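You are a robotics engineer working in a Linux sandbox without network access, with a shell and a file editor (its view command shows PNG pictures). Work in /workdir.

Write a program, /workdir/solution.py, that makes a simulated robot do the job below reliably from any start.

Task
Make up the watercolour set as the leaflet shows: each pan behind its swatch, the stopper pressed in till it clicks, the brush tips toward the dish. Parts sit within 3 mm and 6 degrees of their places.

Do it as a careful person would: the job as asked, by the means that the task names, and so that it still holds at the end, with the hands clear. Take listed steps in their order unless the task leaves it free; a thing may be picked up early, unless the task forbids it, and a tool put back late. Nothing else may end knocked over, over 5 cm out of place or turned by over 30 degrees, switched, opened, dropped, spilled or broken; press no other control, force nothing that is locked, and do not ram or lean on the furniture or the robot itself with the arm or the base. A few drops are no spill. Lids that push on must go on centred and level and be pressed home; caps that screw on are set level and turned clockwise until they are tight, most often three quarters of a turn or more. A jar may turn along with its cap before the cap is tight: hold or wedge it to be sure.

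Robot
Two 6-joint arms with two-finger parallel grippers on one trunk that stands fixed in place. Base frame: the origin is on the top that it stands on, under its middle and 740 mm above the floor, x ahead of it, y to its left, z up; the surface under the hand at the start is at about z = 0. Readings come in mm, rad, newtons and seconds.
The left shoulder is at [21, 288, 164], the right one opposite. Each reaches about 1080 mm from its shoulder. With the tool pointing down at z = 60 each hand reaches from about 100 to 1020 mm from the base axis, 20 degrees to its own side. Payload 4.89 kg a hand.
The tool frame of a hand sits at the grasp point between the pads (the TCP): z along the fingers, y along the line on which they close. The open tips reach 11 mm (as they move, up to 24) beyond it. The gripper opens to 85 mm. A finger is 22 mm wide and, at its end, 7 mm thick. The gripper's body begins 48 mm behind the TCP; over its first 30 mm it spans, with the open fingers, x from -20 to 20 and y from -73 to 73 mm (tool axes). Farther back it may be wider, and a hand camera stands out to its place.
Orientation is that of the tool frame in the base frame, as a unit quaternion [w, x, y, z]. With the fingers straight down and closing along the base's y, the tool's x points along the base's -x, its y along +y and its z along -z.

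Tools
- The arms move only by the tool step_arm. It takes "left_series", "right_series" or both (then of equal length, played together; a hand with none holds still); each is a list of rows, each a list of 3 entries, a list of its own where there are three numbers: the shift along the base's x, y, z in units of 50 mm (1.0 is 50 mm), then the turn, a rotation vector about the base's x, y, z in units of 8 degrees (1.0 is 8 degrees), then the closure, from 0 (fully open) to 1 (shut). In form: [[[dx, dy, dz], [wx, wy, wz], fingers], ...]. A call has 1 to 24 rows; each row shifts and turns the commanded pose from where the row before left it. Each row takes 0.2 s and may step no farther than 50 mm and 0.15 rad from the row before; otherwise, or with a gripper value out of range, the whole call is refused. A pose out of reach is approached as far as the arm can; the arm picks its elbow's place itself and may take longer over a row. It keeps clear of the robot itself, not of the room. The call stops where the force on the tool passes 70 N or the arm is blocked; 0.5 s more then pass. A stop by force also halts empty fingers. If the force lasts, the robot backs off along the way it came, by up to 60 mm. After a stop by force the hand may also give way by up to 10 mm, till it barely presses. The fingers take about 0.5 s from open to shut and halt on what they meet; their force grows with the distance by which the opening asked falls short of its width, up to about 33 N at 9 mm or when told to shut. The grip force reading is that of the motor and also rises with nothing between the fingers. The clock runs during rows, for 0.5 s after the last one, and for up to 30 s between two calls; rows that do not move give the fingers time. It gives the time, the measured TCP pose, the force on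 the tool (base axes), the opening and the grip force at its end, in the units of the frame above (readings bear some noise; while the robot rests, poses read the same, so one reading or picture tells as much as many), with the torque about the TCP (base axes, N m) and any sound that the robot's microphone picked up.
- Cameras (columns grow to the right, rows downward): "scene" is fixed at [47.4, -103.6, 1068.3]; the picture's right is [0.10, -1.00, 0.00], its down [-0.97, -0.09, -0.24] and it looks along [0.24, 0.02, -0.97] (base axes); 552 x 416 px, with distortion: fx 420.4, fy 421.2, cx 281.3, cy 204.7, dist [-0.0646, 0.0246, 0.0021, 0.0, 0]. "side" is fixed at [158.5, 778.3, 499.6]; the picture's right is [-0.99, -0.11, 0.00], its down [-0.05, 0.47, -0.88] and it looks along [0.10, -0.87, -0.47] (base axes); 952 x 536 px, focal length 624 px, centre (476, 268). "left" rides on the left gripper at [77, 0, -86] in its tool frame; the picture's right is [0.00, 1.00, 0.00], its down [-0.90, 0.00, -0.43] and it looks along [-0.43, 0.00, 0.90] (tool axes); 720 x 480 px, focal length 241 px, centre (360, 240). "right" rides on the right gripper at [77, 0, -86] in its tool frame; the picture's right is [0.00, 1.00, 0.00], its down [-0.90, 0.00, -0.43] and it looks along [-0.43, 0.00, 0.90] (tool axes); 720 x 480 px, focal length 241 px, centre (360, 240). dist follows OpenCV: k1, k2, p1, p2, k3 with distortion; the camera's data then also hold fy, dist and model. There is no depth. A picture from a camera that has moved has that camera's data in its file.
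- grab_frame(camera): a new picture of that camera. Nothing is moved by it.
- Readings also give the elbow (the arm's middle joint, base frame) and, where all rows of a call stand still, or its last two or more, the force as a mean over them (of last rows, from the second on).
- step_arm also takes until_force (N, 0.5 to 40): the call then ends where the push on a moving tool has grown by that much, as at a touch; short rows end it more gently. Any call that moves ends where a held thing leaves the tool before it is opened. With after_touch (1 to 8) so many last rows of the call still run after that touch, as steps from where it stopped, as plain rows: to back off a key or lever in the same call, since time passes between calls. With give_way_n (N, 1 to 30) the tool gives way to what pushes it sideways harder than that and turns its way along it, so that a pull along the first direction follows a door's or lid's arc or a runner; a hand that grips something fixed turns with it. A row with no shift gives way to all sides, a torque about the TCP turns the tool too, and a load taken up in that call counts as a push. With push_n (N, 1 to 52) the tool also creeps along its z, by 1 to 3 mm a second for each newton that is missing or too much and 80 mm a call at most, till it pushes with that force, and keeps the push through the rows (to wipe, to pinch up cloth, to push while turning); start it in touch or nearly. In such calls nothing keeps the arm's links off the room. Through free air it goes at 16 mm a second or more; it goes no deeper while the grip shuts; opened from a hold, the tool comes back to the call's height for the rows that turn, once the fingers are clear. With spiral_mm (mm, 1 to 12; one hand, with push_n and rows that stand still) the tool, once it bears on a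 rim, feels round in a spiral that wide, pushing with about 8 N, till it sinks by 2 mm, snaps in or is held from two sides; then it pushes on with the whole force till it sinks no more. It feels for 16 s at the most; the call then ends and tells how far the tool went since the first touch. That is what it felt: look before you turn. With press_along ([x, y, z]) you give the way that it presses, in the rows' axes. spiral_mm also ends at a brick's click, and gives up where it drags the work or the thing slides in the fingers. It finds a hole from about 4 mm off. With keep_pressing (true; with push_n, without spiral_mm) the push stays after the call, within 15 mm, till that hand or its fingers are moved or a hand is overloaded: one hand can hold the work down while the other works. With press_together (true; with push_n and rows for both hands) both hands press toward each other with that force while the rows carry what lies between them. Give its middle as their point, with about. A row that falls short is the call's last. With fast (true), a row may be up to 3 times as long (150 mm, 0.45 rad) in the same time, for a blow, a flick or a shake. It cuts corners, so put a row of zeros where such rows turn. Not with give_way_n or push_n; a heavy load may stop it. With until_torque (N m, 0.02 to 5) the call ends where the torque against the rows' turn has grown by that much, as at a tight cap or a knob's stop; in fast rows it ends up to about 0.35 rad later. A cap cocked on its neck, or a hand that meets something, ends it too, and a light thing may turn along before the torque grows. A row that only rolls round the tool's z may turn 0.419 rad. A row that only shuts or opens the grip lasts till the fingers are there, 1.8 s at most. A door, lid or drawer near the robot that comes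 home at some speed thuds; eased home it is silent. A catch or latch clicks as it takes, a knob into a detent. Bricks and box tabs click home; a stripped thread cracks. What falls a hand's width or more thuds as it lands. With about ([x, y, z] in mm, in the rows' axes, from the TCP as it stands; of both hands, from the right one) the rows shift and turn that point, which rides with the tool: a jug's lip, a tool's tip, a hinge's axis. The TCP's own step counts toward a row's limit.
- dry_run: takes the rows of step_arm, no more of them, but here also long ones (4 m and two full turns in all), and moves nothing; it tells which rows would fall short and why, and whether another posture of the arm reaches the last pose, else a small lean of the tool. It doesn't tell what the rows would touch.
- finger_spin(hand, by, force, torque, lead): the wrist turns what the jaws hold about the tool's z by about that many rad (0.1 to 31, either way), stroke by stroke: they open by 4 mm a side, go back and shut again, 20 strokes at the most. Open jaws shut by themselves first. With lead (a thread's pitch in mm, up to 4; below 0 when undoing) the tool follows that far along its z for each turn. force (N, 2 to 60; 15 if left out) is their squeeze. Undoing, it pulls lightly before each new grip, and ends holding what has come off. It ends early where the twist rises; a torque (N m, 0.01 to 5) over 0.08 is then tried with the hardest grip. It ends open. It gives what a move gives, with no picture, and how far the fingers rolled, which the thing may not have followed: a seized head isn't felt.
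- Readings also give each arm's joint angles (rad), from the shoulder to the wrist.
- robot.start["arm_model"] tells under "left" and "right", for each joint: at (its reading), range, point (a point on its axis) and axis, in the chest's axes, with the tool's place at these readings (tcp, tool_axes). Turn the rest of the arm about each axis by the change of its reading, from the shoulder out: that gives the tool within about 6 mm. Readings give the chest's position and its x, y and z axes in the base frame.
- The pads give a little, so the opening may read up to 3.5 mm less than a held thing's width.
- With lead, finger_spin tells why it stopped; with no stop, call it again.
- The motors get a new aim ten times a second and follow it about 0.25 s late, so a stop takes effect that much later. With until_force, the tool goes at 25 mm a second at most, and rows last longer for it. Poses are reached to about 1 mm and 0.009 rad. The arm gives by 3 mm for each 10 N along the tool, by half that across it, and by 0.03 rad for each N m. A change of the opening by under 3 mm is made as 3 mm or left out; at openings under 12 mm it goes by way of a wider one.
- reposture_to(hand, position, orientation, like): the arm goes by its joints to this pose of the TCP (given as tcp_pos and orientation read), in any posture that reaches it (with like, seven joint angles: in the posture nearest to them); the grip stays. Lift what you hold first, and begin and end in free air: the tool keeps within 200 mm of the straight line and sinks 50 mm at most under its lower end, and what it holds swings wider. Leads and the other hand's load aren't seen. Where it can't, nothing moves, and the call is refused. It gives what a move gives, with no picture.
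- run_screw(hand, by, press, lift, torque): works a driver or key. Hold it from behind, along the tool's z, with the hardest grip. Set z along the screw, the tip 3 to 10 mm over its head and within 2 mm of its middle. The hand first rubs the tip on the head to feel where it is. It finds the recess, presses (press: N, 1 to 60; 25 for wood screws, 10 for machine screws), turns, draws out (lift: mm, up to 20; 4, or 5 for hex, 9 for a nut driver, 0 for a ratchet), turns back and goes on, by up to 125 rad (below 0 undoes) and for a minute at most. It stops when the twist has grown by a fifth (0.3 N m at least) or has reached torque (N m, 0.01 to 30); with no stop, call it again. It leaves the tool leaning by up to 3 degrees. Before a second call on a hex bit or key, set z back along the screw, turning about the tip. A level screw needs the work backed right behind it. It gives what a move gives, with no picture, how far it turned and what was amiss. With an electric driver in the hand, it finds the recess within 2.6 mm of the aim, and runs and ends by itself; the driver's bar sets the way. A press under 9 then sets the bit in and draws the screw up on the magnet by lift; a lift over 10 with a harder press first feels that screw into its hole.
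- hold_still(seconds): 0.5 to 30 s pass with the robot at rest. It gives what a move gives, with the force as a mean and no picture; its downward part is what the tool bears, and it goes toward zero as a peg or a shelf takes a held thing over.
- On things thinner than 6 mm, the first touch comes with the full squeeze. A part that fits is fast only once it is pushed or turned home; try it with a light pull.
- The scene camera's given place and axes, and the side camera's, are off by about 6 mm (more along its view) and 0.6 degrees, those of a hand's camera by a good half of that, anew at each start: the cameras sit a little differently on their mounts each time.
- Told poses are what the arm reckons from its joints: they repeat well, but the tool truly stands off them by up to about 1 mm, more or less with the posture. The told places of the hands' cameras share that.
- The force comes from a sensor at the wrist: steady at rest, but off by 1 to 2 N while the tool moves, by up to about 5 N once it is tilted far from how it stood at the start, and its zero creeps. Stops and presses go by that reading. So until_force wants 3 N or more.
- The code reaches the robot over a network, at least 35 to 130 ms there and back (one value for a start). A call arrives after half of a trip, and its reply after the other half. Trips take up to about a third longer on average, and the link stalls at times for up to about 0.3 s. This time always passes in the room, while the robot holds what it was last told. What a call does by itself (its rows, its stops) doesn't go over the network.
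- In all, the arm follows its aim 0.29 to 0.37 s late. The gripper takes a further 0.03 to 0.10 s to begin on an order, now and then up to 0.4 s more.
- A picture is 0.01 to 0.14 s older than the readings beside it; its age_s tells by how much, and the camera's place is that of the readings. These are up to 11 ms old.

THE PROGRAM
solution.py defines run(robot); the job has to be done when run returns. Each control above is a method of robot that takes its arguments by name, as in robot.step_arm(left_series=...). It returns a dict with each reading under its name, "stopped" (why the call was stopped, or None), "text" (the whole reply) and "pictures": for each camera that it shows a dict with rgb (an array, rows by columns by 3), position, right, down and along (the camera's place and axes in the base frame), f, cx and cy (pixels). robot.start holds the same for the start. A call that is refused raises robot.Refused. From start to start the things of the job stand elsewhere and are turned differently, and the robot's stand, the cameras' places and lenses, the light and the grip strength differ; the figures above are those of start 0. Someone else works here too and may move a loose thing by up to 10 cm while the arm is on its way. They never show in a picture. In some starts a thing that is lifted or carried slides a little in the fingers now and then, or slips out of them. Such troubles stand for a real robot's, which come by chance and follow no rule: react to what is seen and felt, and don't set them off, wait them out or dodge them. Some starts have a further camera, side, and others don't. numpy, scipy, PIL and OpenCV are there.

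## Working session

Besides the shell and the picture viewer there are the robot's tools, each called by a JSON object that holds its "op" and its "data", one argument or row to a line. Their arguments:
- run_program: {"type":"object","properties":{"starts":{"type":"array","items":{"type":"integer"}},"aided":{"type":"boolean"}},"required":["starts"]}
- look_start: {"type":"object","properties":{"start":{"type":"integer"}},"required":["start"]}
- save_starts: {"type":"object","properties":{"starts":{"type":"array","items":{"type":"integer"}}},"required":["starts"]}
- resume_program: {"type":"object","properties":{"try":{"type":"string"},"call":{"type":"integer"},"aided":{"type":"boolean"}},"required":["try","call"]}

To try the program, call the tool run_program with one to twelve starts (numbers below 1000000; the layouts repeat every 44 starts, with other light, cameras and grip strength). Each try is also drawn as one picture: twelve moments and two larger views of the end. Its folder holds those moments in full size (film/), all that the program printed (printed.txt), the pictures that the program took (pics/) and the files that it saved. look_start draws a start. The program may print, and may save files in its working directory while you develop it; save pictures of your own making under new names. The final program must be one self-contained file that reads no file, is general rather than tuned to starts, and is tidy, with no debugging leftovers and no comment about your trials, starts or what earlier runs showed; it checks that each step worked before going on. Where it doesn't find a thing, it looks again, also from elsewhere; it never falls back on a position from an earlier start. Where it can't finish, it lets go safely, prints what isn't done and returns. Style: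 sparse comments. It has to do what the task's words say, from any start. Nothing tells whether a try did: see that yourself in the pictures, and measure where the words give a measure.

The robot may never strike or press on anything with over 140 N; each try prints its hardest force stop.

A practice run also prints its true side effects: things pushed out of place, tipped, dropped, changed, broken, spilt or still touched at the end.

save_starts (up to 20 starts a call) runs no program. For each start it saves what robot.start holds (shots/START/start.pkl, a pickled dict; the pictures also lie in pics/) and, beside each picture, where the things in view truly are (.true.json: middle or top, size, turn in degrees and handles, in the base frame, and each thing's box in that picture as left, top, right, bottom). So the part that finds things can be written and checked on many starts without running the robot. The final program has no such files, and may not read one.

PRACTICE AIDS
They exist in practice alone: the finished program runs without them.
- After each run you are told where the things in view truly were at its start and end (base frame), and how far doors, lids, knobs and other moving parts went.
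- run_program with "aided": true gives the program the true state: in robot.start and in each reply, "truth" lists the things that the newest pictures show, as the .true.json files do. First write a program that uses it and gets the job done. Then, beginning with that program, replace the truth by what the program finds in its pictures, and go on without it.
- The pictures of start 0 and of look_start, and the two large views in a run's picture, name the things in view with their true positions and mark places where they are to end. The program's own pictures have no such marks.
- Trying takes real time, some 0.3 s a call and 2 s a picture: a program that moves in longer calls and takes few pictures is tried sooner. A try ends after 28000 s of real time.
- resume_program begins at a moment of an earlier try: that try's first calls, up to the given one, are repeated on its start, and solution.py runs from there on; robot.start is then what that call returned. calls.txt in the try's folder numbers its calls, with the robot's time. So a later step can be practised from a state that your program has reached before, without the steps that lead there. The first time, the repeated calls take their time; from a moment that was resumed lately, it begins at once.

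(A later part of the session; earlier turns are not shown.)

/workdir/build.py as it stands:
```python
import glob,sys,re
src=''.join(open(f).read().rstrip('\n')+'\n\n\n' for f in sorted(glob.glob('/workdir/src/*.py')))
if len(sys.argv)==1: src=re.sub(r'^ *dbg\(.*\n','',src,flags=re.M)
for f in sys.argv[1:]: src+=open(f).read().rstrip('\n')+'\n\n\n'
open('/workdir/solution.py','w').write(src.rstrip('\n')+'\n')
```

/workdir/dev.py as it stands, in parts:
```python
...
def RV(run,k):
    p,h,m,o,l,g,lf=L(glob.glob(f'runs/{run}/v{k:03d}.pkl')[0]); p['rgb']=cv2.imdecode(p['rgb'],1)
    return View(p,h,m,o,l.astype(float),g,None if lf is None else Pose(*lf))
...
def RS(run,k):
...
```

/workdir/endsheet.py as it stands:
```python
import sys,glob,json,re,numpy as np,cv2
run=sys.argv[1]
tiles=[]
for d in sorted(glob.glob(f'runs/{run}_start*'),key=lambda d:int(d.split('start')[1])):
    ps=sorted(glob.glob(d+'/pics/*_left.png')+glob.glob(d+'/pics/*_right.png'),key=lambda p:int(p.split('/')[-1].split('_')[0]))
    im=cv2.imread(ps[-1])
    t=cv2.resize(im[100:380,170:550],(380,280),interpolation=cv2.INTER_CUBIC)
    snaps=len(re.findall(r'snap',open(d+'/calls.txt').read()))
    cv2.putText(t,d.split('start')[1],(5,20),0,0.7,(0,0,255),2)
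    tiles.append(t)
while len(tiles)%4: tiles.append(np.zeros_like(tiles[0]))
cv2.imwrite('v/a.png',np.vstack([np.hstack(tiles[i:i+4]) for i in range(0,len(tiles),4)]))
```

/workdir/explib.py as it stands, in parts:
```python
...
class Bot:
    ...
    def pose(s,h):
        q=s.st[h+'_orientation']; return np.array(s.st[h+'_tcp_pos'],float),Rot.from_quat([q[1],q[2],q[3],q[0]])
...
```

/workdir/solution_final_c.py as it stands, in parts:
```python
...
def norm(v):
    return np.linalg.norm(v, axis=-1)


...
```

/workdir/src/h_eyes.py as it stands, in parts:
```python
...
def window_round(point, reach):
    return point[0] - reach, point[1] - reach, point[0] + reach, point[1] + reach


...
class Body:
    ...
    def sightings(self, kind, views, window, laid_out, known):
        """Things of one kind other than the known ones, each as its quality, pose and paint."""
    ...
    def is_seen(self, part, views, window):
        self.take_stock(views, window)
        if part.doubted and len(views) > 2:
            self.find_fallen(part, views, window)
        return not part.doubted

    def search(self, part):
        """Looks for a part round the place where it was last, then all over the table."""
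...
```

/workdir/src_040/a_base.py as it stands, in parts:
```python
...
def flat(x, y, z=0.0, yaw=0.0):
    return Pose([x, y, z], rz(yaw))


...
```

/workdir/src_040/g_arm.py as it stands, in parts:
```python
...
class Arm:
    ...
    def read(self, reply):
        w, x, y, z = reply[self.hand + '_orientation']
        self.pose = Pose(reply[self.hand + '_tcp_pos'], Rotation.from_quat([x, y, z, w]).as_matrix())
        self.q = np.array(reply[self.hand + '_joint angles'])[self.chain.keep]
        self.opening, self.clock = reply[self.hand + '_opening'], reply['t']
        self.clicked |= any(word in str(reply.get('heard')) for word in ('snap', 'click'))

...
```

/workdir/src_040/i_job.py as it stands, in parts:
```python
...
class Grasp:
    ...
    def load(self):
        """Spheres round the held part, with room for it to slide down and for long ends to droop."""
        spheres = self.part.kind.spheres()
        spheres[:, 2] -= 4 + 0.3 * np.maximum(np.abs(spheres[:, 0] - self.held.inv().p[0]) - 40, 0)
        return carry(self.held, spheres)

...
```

```bash
cd /workdir && export OMP_NUM_THREADS=1 OPENBLAS_NUM_THREADS=1
time ( (python w4.py 1.25 ':16'; python w4.py 1.25 '16::8') > o1.txt 2>&1 & (python w4.py 9 ':16'; python w4.py 9 '16::8') > o2.txt 2>&1; wait); cat o1.txt; echo; cat o2.txt
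```

```text
042_start30035 1.02 ['+orange pan[185.  27.]', '+pink pan[348. 266.]', '+grey pan[304.  73.]'] | cost orange pan 0.58 | q pot 0.72
021_start43 1.04 ['+grey pan[177. 105.]'] | cost red pan 0.28 | q stopper 0.94
023_start4038 1.16 [] | cost red pan 0.32 | q pot 0.9
026_start8109 1.21 [] | cost yellow pan 0.3 | q pot 0.91
042_start30034 1.24 ['+pink pan[298. 304.]'] | cost blue pan 0.2 | q front brush 0.98
026_start8104 1.28 ['-pink pan'] | cost beige pan 0.58 | q pot 0.86
041_start30028 1.28 [] | cost yellow pan 0.42 | q pink pan 0.7
031_start9010 1.28 [] | cost orange pan 0.19 | q front brush 0.9
025_start8004 1.29 [] | cost orange pan 0.25 | q front brush 0.93
020_start67 1.3 [] | cost pink pan 0.35 | q pink pan 0.63
026_start8101 1.31 [] | cost blue pan 0.46 | q pink pan 0.51
034_start20022 1.31 [] | cost teal pan 0.22 | q pink pan 0.84
021_start42 1.32 [] | cost orange pan 0.29 | q pot 0.79
026_start8108 1.33 [] | cost red pan 0.25 | q dish 0.89
034_start20024 1.33 ['+pink pan[303. 237.]'] | cost blue pan 0.2 | q front brush 0.88
041_start30021 1.34 [] | cost red pan 0.23 | q red pan 0.93
bad 5 of 16 mean worst [0.32 0.83]
042_start30031 1.35 ['-pink pan'] | cost orange pan 0.35 | q front brush 0.91
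034_start20030 1.41 [] | cost red pan 0.24 | q blue pan 0.84
023_start7011 1.44 [] | cost brown pan 0.28 | q pink pan 0.59
041_start30029 1.46 [] | cost pink pan 0.3 | q pink pan 0.63
039_start20055 1.49 [] | cost beige pan 0.27 | q stopper 0.9
036_start20046 1.53 ['-pink pan'] | cost red pan 0.29 | q beige pan 0.78
035_start20041 1.55 ['-pink pan'] | cost brown pan 0.18 | q dish 0.85
036_start20043 1.56 ['-pink pan'] | cost orange pan 0.25 | q dish 0.92
031_start9006 1.57 ['-pink pan'] | cost orange pan 0.27 | q front brush 0.82
033_start9021 1.6 [] | cost pink pan 0.54 | q pink pan 0.52
036_start20049 1.64 ['-pink pan'] | cost blue pan 0.3 | q red pan 0.83
042_start30033 1.66 ['-grey pan', '-left rest'] | cost pink pan 0.29 | q pink pan 0.66
039_start20056 1.69 [] | cost pink pan 0.39 | q pink pan 0.51
021_start32 1.71 [] | cost beige pan 0.23 | q right rest 0.9
025_start8008 1.74 [] | cost orange pan 0.24 | q pink pan 0.88
019_start47 1.76 ['-pink pan'] | cost red pan 0.16 | q red pan 0.94
040_start30009 EXC the tray was not found
032_start9015 1.81 [] | cost grey pan 0.29 | q pink pan 0.73
039_start20063 1.83 [] | cost grey pan 0.29 | q grey pan 0.8
026_start8102 1.89 ['-pink pan', '-right rest'] | cost brown pan 0.32 | q brown pan 0.56
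026_start8107 1.94 ['-pink pan'] | cost teal pan 0.22 | q pot 0.76
037_start20052 2.09 ['-pink pan', '-grey pan'] | cost beige pan 0.24 | q stopper 0.89
bad 12 of 22 mean worst [0.28 0.77]

042_start30035 1.0 ['+orange pan[185.  27.]', '+pink pan[348. 266.]', '+grey pan[304.  73.]'] | cost orange pan 0.56 | q pot 0.72
021_start43 1.0 ['+grey pan[177. 105.]'] | cost red pan 0.28 | q front brush 0.94
023_start4038 1.0 [] | cost red pan 0.28 | q pot 0.9
026_start8109 1.0 [] | cost orange pan 0.29 | q pot 0.91
042_start30034 1.0 ['+pink pan[298. 304.]'] | cost red pan 0.22 | q front brush 0.97
026_start8104 1.0 [] | cost beige pan 0.28 | q pot 0.85
041_start30028 1.0 [] | cost orange pan 0.4 | q stopper 0.93
031_start9010 1.0 [] | cost red pan 0.24 | q front brush 0.91
025_start8004 1.0 [] | cost yellow pan 0.36 | q front brush 0.93
020_start67 1.0 [] | cost red pan 0.23 | q stopper 0.94
026_start8101 1.0 [] | cost blue pan 0.46 | q orange pan 0.9
034_start20022 1.0 [] | cost red pan 0.31 | q front brush 0.91
021_start42 1.0 [] | cost red pan 0.24 | q pot 0.82
026_start8108 1.0 [] | cost yellow pan 0.32 | q front brush 0.91
034_start20024 1.0 ['+pink pan[303. 237.]'] | cost red pan 0.24 | q front brush 0.88
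041_start30021 1.0 [] | cost red pan 0.32 | q front brush 0.94
bad 4 of 16 mean worst [0.31 0.9 ]
042_start30031 1.0 ['+pink pan[400. 383.]'] | cost orange pan 0.52 | q front brush 0.92
034_start20030 1.0 [] | cost orange pan 0.36 | q blue pan 0.8
023_start7011 1.0 [] | cost brown pan 0.28 | q front brush 0.9
041_start30029 1.0 [] | cost orange pan 0.36 | q front brush 0.84
039_start20055 1.0 [] | cost red pan 0.19 | q stopper 0.92
036_start20046 1.0 [] | cost red pan 0.24 | q pot 0.85
035_start20041 1.0 [] | cost red pan 0.23 | q pot 0.88
036_start20043 1.0 [] | cost orange pan 0.3 | q stopper 0.94
031_start9006 1.0 [] | cost red pan 0.3 | q front brush 0.84
033_start9021 1.0 [] | cost teal pan 0.25 | q stopper 0.95
036_start20049 1.0 [] | cost red pan 0.32 | q dish 0.84
042_start30033 1.0 [] | cost red pan 0.25 | q right rest 0.95
039_start20056 1.0 [] | cost red pan 0.42 | q front brush 0.85
021_start32 1.0 [] | cost red pan 0.3 | q stopper 0.88
025_start8008 1.0 [] | cost red pan 0.26 | q front brush 0.93
019_start47 1.0 [] | cost red pan 0.24 | q red pan 0.92
040_start30009 1.0 [] | cost blue pan 0.29 | q right rest 0.89
032_start9015 1.0 [] | cost red pan 0.23 | q stopper 0.83
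039_start20063 1.0 [] | cost orange pan 0.2 | q stopper 0.91
026_start8102 1.0 [] | cost red pan 0.41 | q pot 0.68
026_start8107 1.0 [] | cost red pan 0.33 | q pot 0.74
037_start20052 1.0 [] | cost red pan 0.24 | q front brush 0.89
bad 1 of 22 mean worst [0.3  0.87]
real	7m57.789s
user	15m16.180s
sys	0m19.959s
```

```bash
cd /workdir && ls shots | tr '\n' ' '; ls shots/1 shots/1/pics 2>/dev/null; cat > w8.py <<'E'
import json,glob,cv2,numpy as np,pickle,os
pos={}
for d in glob.glob('shots/*'):
    for f in glob.glob(d+'/**/*scene*.true.json',recursive=True):
        t=json.load(open(f)); t=t if isinstance(t,list) else t.get('things',t)
        for o in t:
            if 'pink' in str(o.get('name','')): pos[int(d[6:])%44]=np.array(o['middle'][:2]+[15.0])
print(len(pos))
rows=[]
for run in pickle.load(open('bright.pkl','rb')):
    s=int(run.split('start')[1]); P=pos.get(s%44)
    if P is None: continue
    fs=sorted(glob.glob(f'runs/{run}/pics/*_left.json')+glob.glob(f'runs/{run}/pics/*_right.json'))[2:]
    vals=[]
    for f in fs[:2]:
        j=json.load(open(f)); q=np.array([j['right'],j['down'],j['along']])@(P-j['position']); u,v=q[0]/q[2]*j['f']+j['cx'],q[1]/q[2]*j['f']+j['cy']
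        if 5<u<715 and 5<v<475: vals.append(cv2.getRectSubPix(cv2.imread(f[:-4]+'png'),(3,3),(u,v)).reshape(-1,3).mean(0)[::-1].round())
    if vals: rows.append((max(v.min() for v in vals),run,vals))
rows.sort(key=lambda r:-r[0])
for r in rows[:12]: print(*r)
print(len(rows),np.percentile([r[0] for r in rows],[50,75,90,95,99]))
E
python w8.py
```

```text
0 1 10 11 12 129 13 14 15 16 17 173 18 19 2 20 21 217 22 23 24 25 26 27 28 29 3 30 31 32 33 34 35 36 37 38 39 4 40 41 42 43 5 6 7 8 85 9 shots/1:
pics
start.pkl

shots/1/pics:
000_left.json
000_left.png
000_left.true.json
000_right.json
000_right.png
000_right.true.json
000_scene.json
000_scene.png
000_scene.true.json
000_side.json
000_side.png
000_side.true.jsonTraceback (most recent call last):
  File "/workdir/w8.py", line 7, in <module>
    if 'pink' in str(o.get('name','')): pos[int(d[6:])%44]=np.array(o['middle'][:2]+[15.0])
                                                                    ~^^^^^^^^^^
KeyError: 'middle'
```

```bash
cd /workdir && head -c 500 shots/1/pics/000_scene.true.json; echo; python - <<'E'
import json
t=json.load(open('/workdir/shots/1/pics/000_scene.true.json')); t=t if isinstance(t,list) else t.get('things',t)
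print([o for o in t if 'pink' in o['name']])
E
```

```text
{"time_s": 0.0, "things": [{"name": "yellow paint pan", "centre": [130.0, 183.0, 8.0], "size": [20.0, 31.0, 15.0], "yaw": -52.0, "tilt": 0, "foot_top_z": [0.0, 15.0], "box": [338, 218, 354, 233]}, {"name": "orange paint pan", "centre": [128.0, 234.0, 8.0], "size": [20.0, 31.0, 15.0], "yaw": -81.0, "tilt": 0, "foot_top_z": [0.0, 15.0], "box": [346, 235, 363, 249]}, {"name": "red paint pan", "centre": [316.0, 284.0, 8.0], "size": [20.0, 31.0, 15.0], "yaw": -91.0, "tilt": 0, "foot_top_z": [0.0, 15.
[{'name': 'pink paint pan', 'centre': [247.0, 380.0, 8.0], 'size': [20.0, 31.0, 15.0], 'yaw': -85.0, 'tilt': 0, 'foot_top_z': [0.0, 15.0], 'box': [314, 304, 332, 320]}]
```

```bash
cd /workdir && sed -i "s/o\['middle'\]/o['centre']/" w8.py && python w8.py
```

```text
44
227.0 042_start30035 [array([254., 227., 233.]), array([254., 223., 230.])]
220.0 021_start43 [array([254., 220., 232.]), array([255., 194., 204.])]
202.0 026_start8101 [array([254., 202., 229.]), array([255., 165., 187.])]
197.0 031_start9010 [array([250., 197., 205.]), array([248., 183., 194.])]
196.0 026_start8104 [array([253., 192., 213.]), array([253., 196., 216.])]
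192.0 042_start30034 [array([254., 192., 211.]), array([254., 165., 183.])]
191.0 020_start67 [array([246., 170., 185.]), array([255., 191., 208.])]
189.0 041_start30028 [array([255., 186., 208.]), array([252., 189., 210.])]
187.0 042_start30039 [array([251., 187., 210.]), array([245., 181., 203.])]
186.0 021_start42 [array([255., 186., 197.]), array([255., 175., 186.])]
185.0 031_start9001 [array([240., 185., 202.])]
181.0 033_start9022 [array([242., 181., 208.]), array([227., 155., 184.])]
189 [151.   165.   179.   185.6  204.16]
```

```bash
cd /workdir && export OMP_NUM_THREADS=1 OPENBLAS_NUM_THREADS=1
time (python w6.py 0 ':14' > o1.txt 2>&1 & SRC=src_040 python w6.py 0 ':14' > o2.txt 2>&1; wait); cat o1.txt o2.txt; python - <<'E'
import pickle,numpy as np
a=pickle.load(open('w6_src_0.0.pkl','rb')); b=pickle.load(open('w6_src_040_0.0.pkl','rb'))
for key in ('pre','rel'):
    d=[(np.linalg.norm((a[k][key]-b[k][key])[:2]),a[k]['kind'],k) for k in a if k in b and key in a[k] and key in b[k]]
    d.sort(key=lambda t:-t[0]); print(key,len(d),np.percentile([x[0] for x in d],[50,90,99]).round(3),[(round(x[0],2),x[1]) for x in d[:5]])
E
python build.py && python -m pyflakes solution.py 2>&1 | head; awk 'length>120' solution.py | wc -l; grep -c dbg solution.py; diff solution.py solution_final_c.py
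```

```text
260 picks {}
260 picks {}
pre 260 [0.    0.009 0.038] [(np.float64(0.05), 'teal pan'), (np.float64(0.05), 'teal pan'), (np.float64(0.04), 'blue pan'), (np.float64(0.04), 'green pan'), (np.float64(0.03), 'blue pan')]
rel 260 [0.001 0.005 0.017] [(np.float64(0.02), 'Rest'), (np.float64(0.02), 'yellow pan'), (np.float64(0.02), 'Dish'), (np.float64(0.02), 'teal pan'), (np.float64(0.01), 'yellow pan')]
python3.13: No module named pyflakes
0
0
118d117
< BURNT = 246
153,155d151
<         # A burnt-out channel counts as no darker than the others, so that white stays neutral in strong light.
<         brightest = np.maximum.reduce(cv2.split(self.img))[..., None]
<         self.img += np.clip((rgb - BURNT) / 12 + 0.5, 0, 1) * (brightest - self.img)
570,571c566,571
< class Paint:
<     """The log of the colour at some points. A channel that is burnt out may be brighter than it reads."""
---
> def mean_colour(views, points):
>     total, weight = np.zeros(3), 1e-12
>     for v in views:
>         w = v.sees(points) * (200 / norm(points - v.C)) ** 6
>         total, weight = total + w @ np.log(v.sample(v.project(points))), weight + w.sum()
>     return total / weight
573,592c573,578
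<     def __init__(self, views, points):
<         total, weight = np.zeros((2, 3)), 1e-12
<         for v in views:
<             seen = points[v.sees(points)]
<             if len(seen):
<                 rgb = v.sample(v.project(seen))
<                 burnt = np.median(rgb, 0) > BURNT * v.gain
<                 w = ((200 / norm(seen - v.C)) ** 6).sum() * 0.1 ** burnt.sum()
<                 total, weight = total + w * np.array([np.log(rgb).mean(0), burnt]), weight + w
<         self.colour, self.burnt = total[0] / weight, total[1] > 0.3 * weight
< 
<     def toward(self, colours):
<         return np.where(self.burnt, np.maximum(self.colour, colours), self.colour)
< 
<     def gaps(self, colours):
<         """How unlike it some colours are; brightness counts for less than hue, and dark channels less than bright."""
<         d = 2 * (np.logaddexp(self.toward(colours), 0) - np.logaddexp(colours, 0))
<         d = np.where(self.burnt, np.maximum(d, d.mean(-1, keepdims=True)), d)
<         level = d.mean(-1, keepdims=True)
<         return np.hypot(norm(d - level), 0.35 * level[..., 0])
---
> 
> def colour_gap(a, b):
>     """How unlike two paints are; brightness counts for less than hue, and dark channels for less than bright ones."""
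>     d = 2 * (np.logaddexp(a, 0) - np.logaddexp(b, 0))
>     level = d.mean(-1, keepdims=True)
>     return np.hypot(norm(d - level), 0.35 * level[..., 0])
596,597c582,583
<     patches = [corners((x - 5, x, x + 5), y + SWATCH_OFFSET + np.array([-1, 1]), (TRAY_TOP,)) for x, y in WELLS]
<     return [Paint(views, tray(patch)).colour for patch in patches]
---
>     return np.array([mean_colour(views, tray(corners((x - 5, x, x + 5), y + SWATCH_OFFSET + np.array([-1, 1]),
>                                                      (TRAY_TOP,)))) for x, y in WELLS])
770c756
<         mix = np.maximum(min(2, 255 * view.gain.max()) - np.exp(colour), 0.05)
---
>         mix = np.maximum(2 - np.exp(colour), 0.05)
775c761
<             sides = [box(0, 9.1 * s, 0, 1, 25) - np.maximum(box(1, 5.5 * s, 0, 1, 21), box(0, 13 * s, 0, 1, 25))
---
>             sides = [box(0, 9.1 * s, 0, 1, 25) - np.maximum(box(0, 5.5 * s, 0, 1, 21), box(0, 13 * s, 0, 1, 25))
777c763
<             sides += [box(0, 0, 14.6 * s, 15, 1) - np.maximum(box(1, 0, 11 * s, 11, 1), box(0, 0, 18.5 * s, 15, 1))
---
>             sides += [box(0, 0, 14.6 * s, 15, 1) - np.maximum(box(0, 0, 11 * s, 11, 1), box(0, 0, 18.5 * s, 15, 1))
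782,784c768
<         # Pale paint in strong light comes close to the white of the rim, so it is taken as darker than it looks.
<         inside = np.minimum(top.white, 0.3 * top.white)
<         return top.sweep(rim, [top.white, inside], np.radians(np.arange(0, 180, 7.5)))
---
>         return top.sweep(rim, [top.white], np.radians(np.arange(0, 180, 7.5)))
815,818c799,801
<                 rgb = v.sample(v.project(line[seen]))
<                 light, grain = np.log(rgb).mean(1), 0.035 - 0.03 * (rgb > BURNT * v.gain).mean()
<                 bands.append(np.std(light - np.polyval(np.polyfit(y[seen], light, 2), y[seen])) - grain)
<         return np.mean(bands) if bands else 0.0
---
>                 light = np.log(v.sample(v.project(line[seen]))).mean(1)
>                 bands.append(np.std(light - np.polyval(np.polyfit(y[seen], light, 2), y[seen])))
>         return np.mean(bands) - 0.035 if bands else 0.0
989c972
<     def colour_miss(self, part, paint):
---
>     def colour_miss(self, part, colour):
993,994c976,977
<         gaps = paint.gaps(np.array([p.colour for p in self.parts if p.colour is not None]))
<         return 3 * (2 * paint.gaps(part.colour) - gaps.min())
---
>         gaps = colour_gap(colour, np.array([p.colour for p in self.parts if p.colour is not None]))
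>         return 3 * (2 * colour_gap(colour, part.colour) - gaps.min())
997c980
<         return part.fallen or self.colour_miss(part, Paint([view], pose(PAN.paint))) < 1
---
>         return part.fallen or self.colour_miss(part, mean_colour([view], pose(PAN.paint))) < 1
1433c1416
<         """Things of one kind other than the known ones, each as its quality, pose and paint."""
---
>         """Things of one kind other than the known ones, each as its quality, pose and colour."""
1438c1421
<             paint, fits = Paint(near, pose(kind.paint)), []
---
>             colour, fits = mean_colour(near, pose(kind.paint)), []
1440c1423
<                 fit = kind.fit(near, pose, paint.colour, kind.leeway, (5, 4, 3, 2), pose.R)
---
>                 fit = kind.fit(near, pose, colour, kind.leeway, (5, 4, 3, 2), pose.R)
1447c1430
<                 fits.append((kind.fit(near, pose, paint.colour), 0))
---
>                 fits.append((kind.fit(near, pose, colour), 0))
1449c1432
<             found += [(fit.support - doubt, fit.pose, paint) for fit, doubt in fits
---
>             found += [(fit.support - doubt, fit.pose, colour) for fit, doubt in fits
1466,1467c1449,1450
<             for (i, part), (j, (quality, pose, paint)) in itertools.product(enumerate(wanted), enumerate(found)):
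<                 cost[i, j] = 0.5 * (1 - quality) + self.room.colour_miss(part, paint)
---
>             for (i, part), (j, (quality, pose, colour)) in itertools.product(enumerate(wanted), enumerate(found)):
>                 cost[i, j] = 0.5 * (1 - quality) + self.room.colour_miss(part, colour)
1475c1458
<                         part.colour = 0.4 * part.colour + 0.6 * found[j][2].toward(part.colour)
---
>                         part.colour = 0.4 * part.colour + 0.6 * found[j][2]
1484,1485c1467,1468
<                  for quality, pose, paint in self.sightings(kind, views, window, False, known)
<                  if quality > 0.7 and upright.shows_top(views, pose, paint.colour) <= 0]
---
>                  for quality, pose, colour in self.sightings(kind, views, window, False, known)
>                  if quality > 0.7 and upright.shows_top(views, pose, colour) <= 0]
real	3m26.808s
user	6m40.739s
sys	0m7.536s
```

```bash
cd /workdir && cat > w9.py <<'E'
exec(open('hv.py').read())
for d in sorted(glob.glob('runs/0[123]*/printed.txt')):
    run=d.split('/')[1]; vs=[]; snap=None
    if int(run[:3])<18: continue
    for l in open(d):
        vs+=[int(x) for x in re.findall(r'\[v(\d+)\]',l)]
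        s=re.findall(r'\[s(\d+)\]',l); snap=int(s[-1]) if s else snap
        if m:=re.search(r'fallen (.*?) \[(.*?)\] \[(.*?)\] (\S+)',l):
            J=RS(run,snap); part=[p for p in J.room.parts if p.name==m[1]][0]; P=np.array(m[3].split(),float)
            V=[RV(run,k) for k in vs[-3:]]; part.doubted=True; part.placed=False; part.kind=part.kind.upright; part.pose=flat(*P[:2])
            up=J.sightings(part.kind,V,window_round(P,20),False,[])
            ok=J.is_seen(part,V,window_round(P,150))
            print(run,m[1],'was',m[2],'| now',ok,part.fallen,part.kind.size,round(float(norm(part.pose.p-P)),1),'upright q',[round(u[0],2) for u in up],flush=True)
E
export OMP_NUM_THREADS=1 OPENBLAS_NUM_THREADS=1
(python w9.py > o1.txt 2>&1 & SRC=src_040 python w9.py > o2.txt 2>&1; wait); cat o1.txt; echo; diff o1.txt o2.txt && echo identical
```

```text
018_start44 brown pan was 15. 31. 20. | now True True [15. 31. 20.] 0.0 upright q []
018_start44 left rest was 24. 62. 14. | now True True [24. 62. 14.] 0.0 upright q []
018_start48 purple pan was 20. 31. 15. | now True True [20. 31. 15.] 0.0 upright q []
018_start51 right rest was 24. 62. 14. | now False False [14. 62. 24.] 0.0 upright q []
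018_start53 red pan was 15. 31. 20. | now True True [15. 31. 20.] 0.0 upright q []
020_start67 pot was 42. 40. 40. | now True True [42. 40. 40.] 0.0 upright q []
025_start8006 left rest was 24. 62. 14. | now True True [24. 62. 14.] 0.0 upright q []
025_start8007 left rest was 24. 62. 14. | now True True [24. 62. 14.] 0.0 upright q []
026_start8101 red pan was 15. 31. 20. | now True True [15. 31. 20.] 0.1 upright q []
026_start8101 red pan was 20. 31. 15. | now True True [20. 31. 15.] 0.0 upright q []
026_start8101 blue pan was 20. 31. 15. | now True True [20. 31. 15.] 0.0 upright q []
026_start8101 green pan was 15. 20. 31. | now True True [15. 20. 31.] 0.0 upright q []
026_start8101 pot was 42. 40. 40. | now True True [42. 40. 40.] 0.0 upright q []
026_start8103 pot was 42. 40. 40. | now True True [42. 40. 40.] 1.4 upright q []
026_start8103 pot was 42. 40. 40. | now True True [42. 40. 40.] 4.6 upright q []
026_start8104 brown pan was 15. 31. 20. | now True True [15. 31. 20.] 0.0 upright q []
026_start8104 left rest was 24. 62. 14. | now True True [24. 62. 14.] 0.0 upright q []
026_start8106 right rest was 24. 62. 14. | now True True [24. 62. 14.] 0.0 upright q []
026_start8107 blue pan was 20. 31. 15. | now True True [20. 31. 15.] 0.0 upright q []
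032_start9020 left rest was 24. 62. 14. | now True True [24. 62. 14.] 0.0 upright q []
032_start9020 left rest was 24. 62. 14. | now True True [24. 62. 14.] 0.0 upright q []
032_start9020 left rest was 24. 62. 14. | now True True [24. 62. 14.] 0.0 upright q []
032_start9020 left rest was 24. 62. 14. | now True True [24. 62. 14.] 0.0 upright q []
032_start9020 left rest was 24. 62. 14. | now True True [24. 62. 14.] 0.0 upright q []
033_start9024 right rest was 24. 62. 14. | now True True [24. 62. 14.] 0.0 upright q []

9c9
< 026_start8101 red pan was 15. 31. 20. | now True True [15. 31. 20.] 0.1 upright q []
---
> 026_start8101 red pan was 15. 31. 20. | now True True [15. 31. 20.] 0.0 upright q []
```

```bash
cd /workdir && python endsheet.py 042 && cp v/a.png v/b.png && cp solution.py solution_final_d.py && cp -r src src_043
```

```text
(no output)
```

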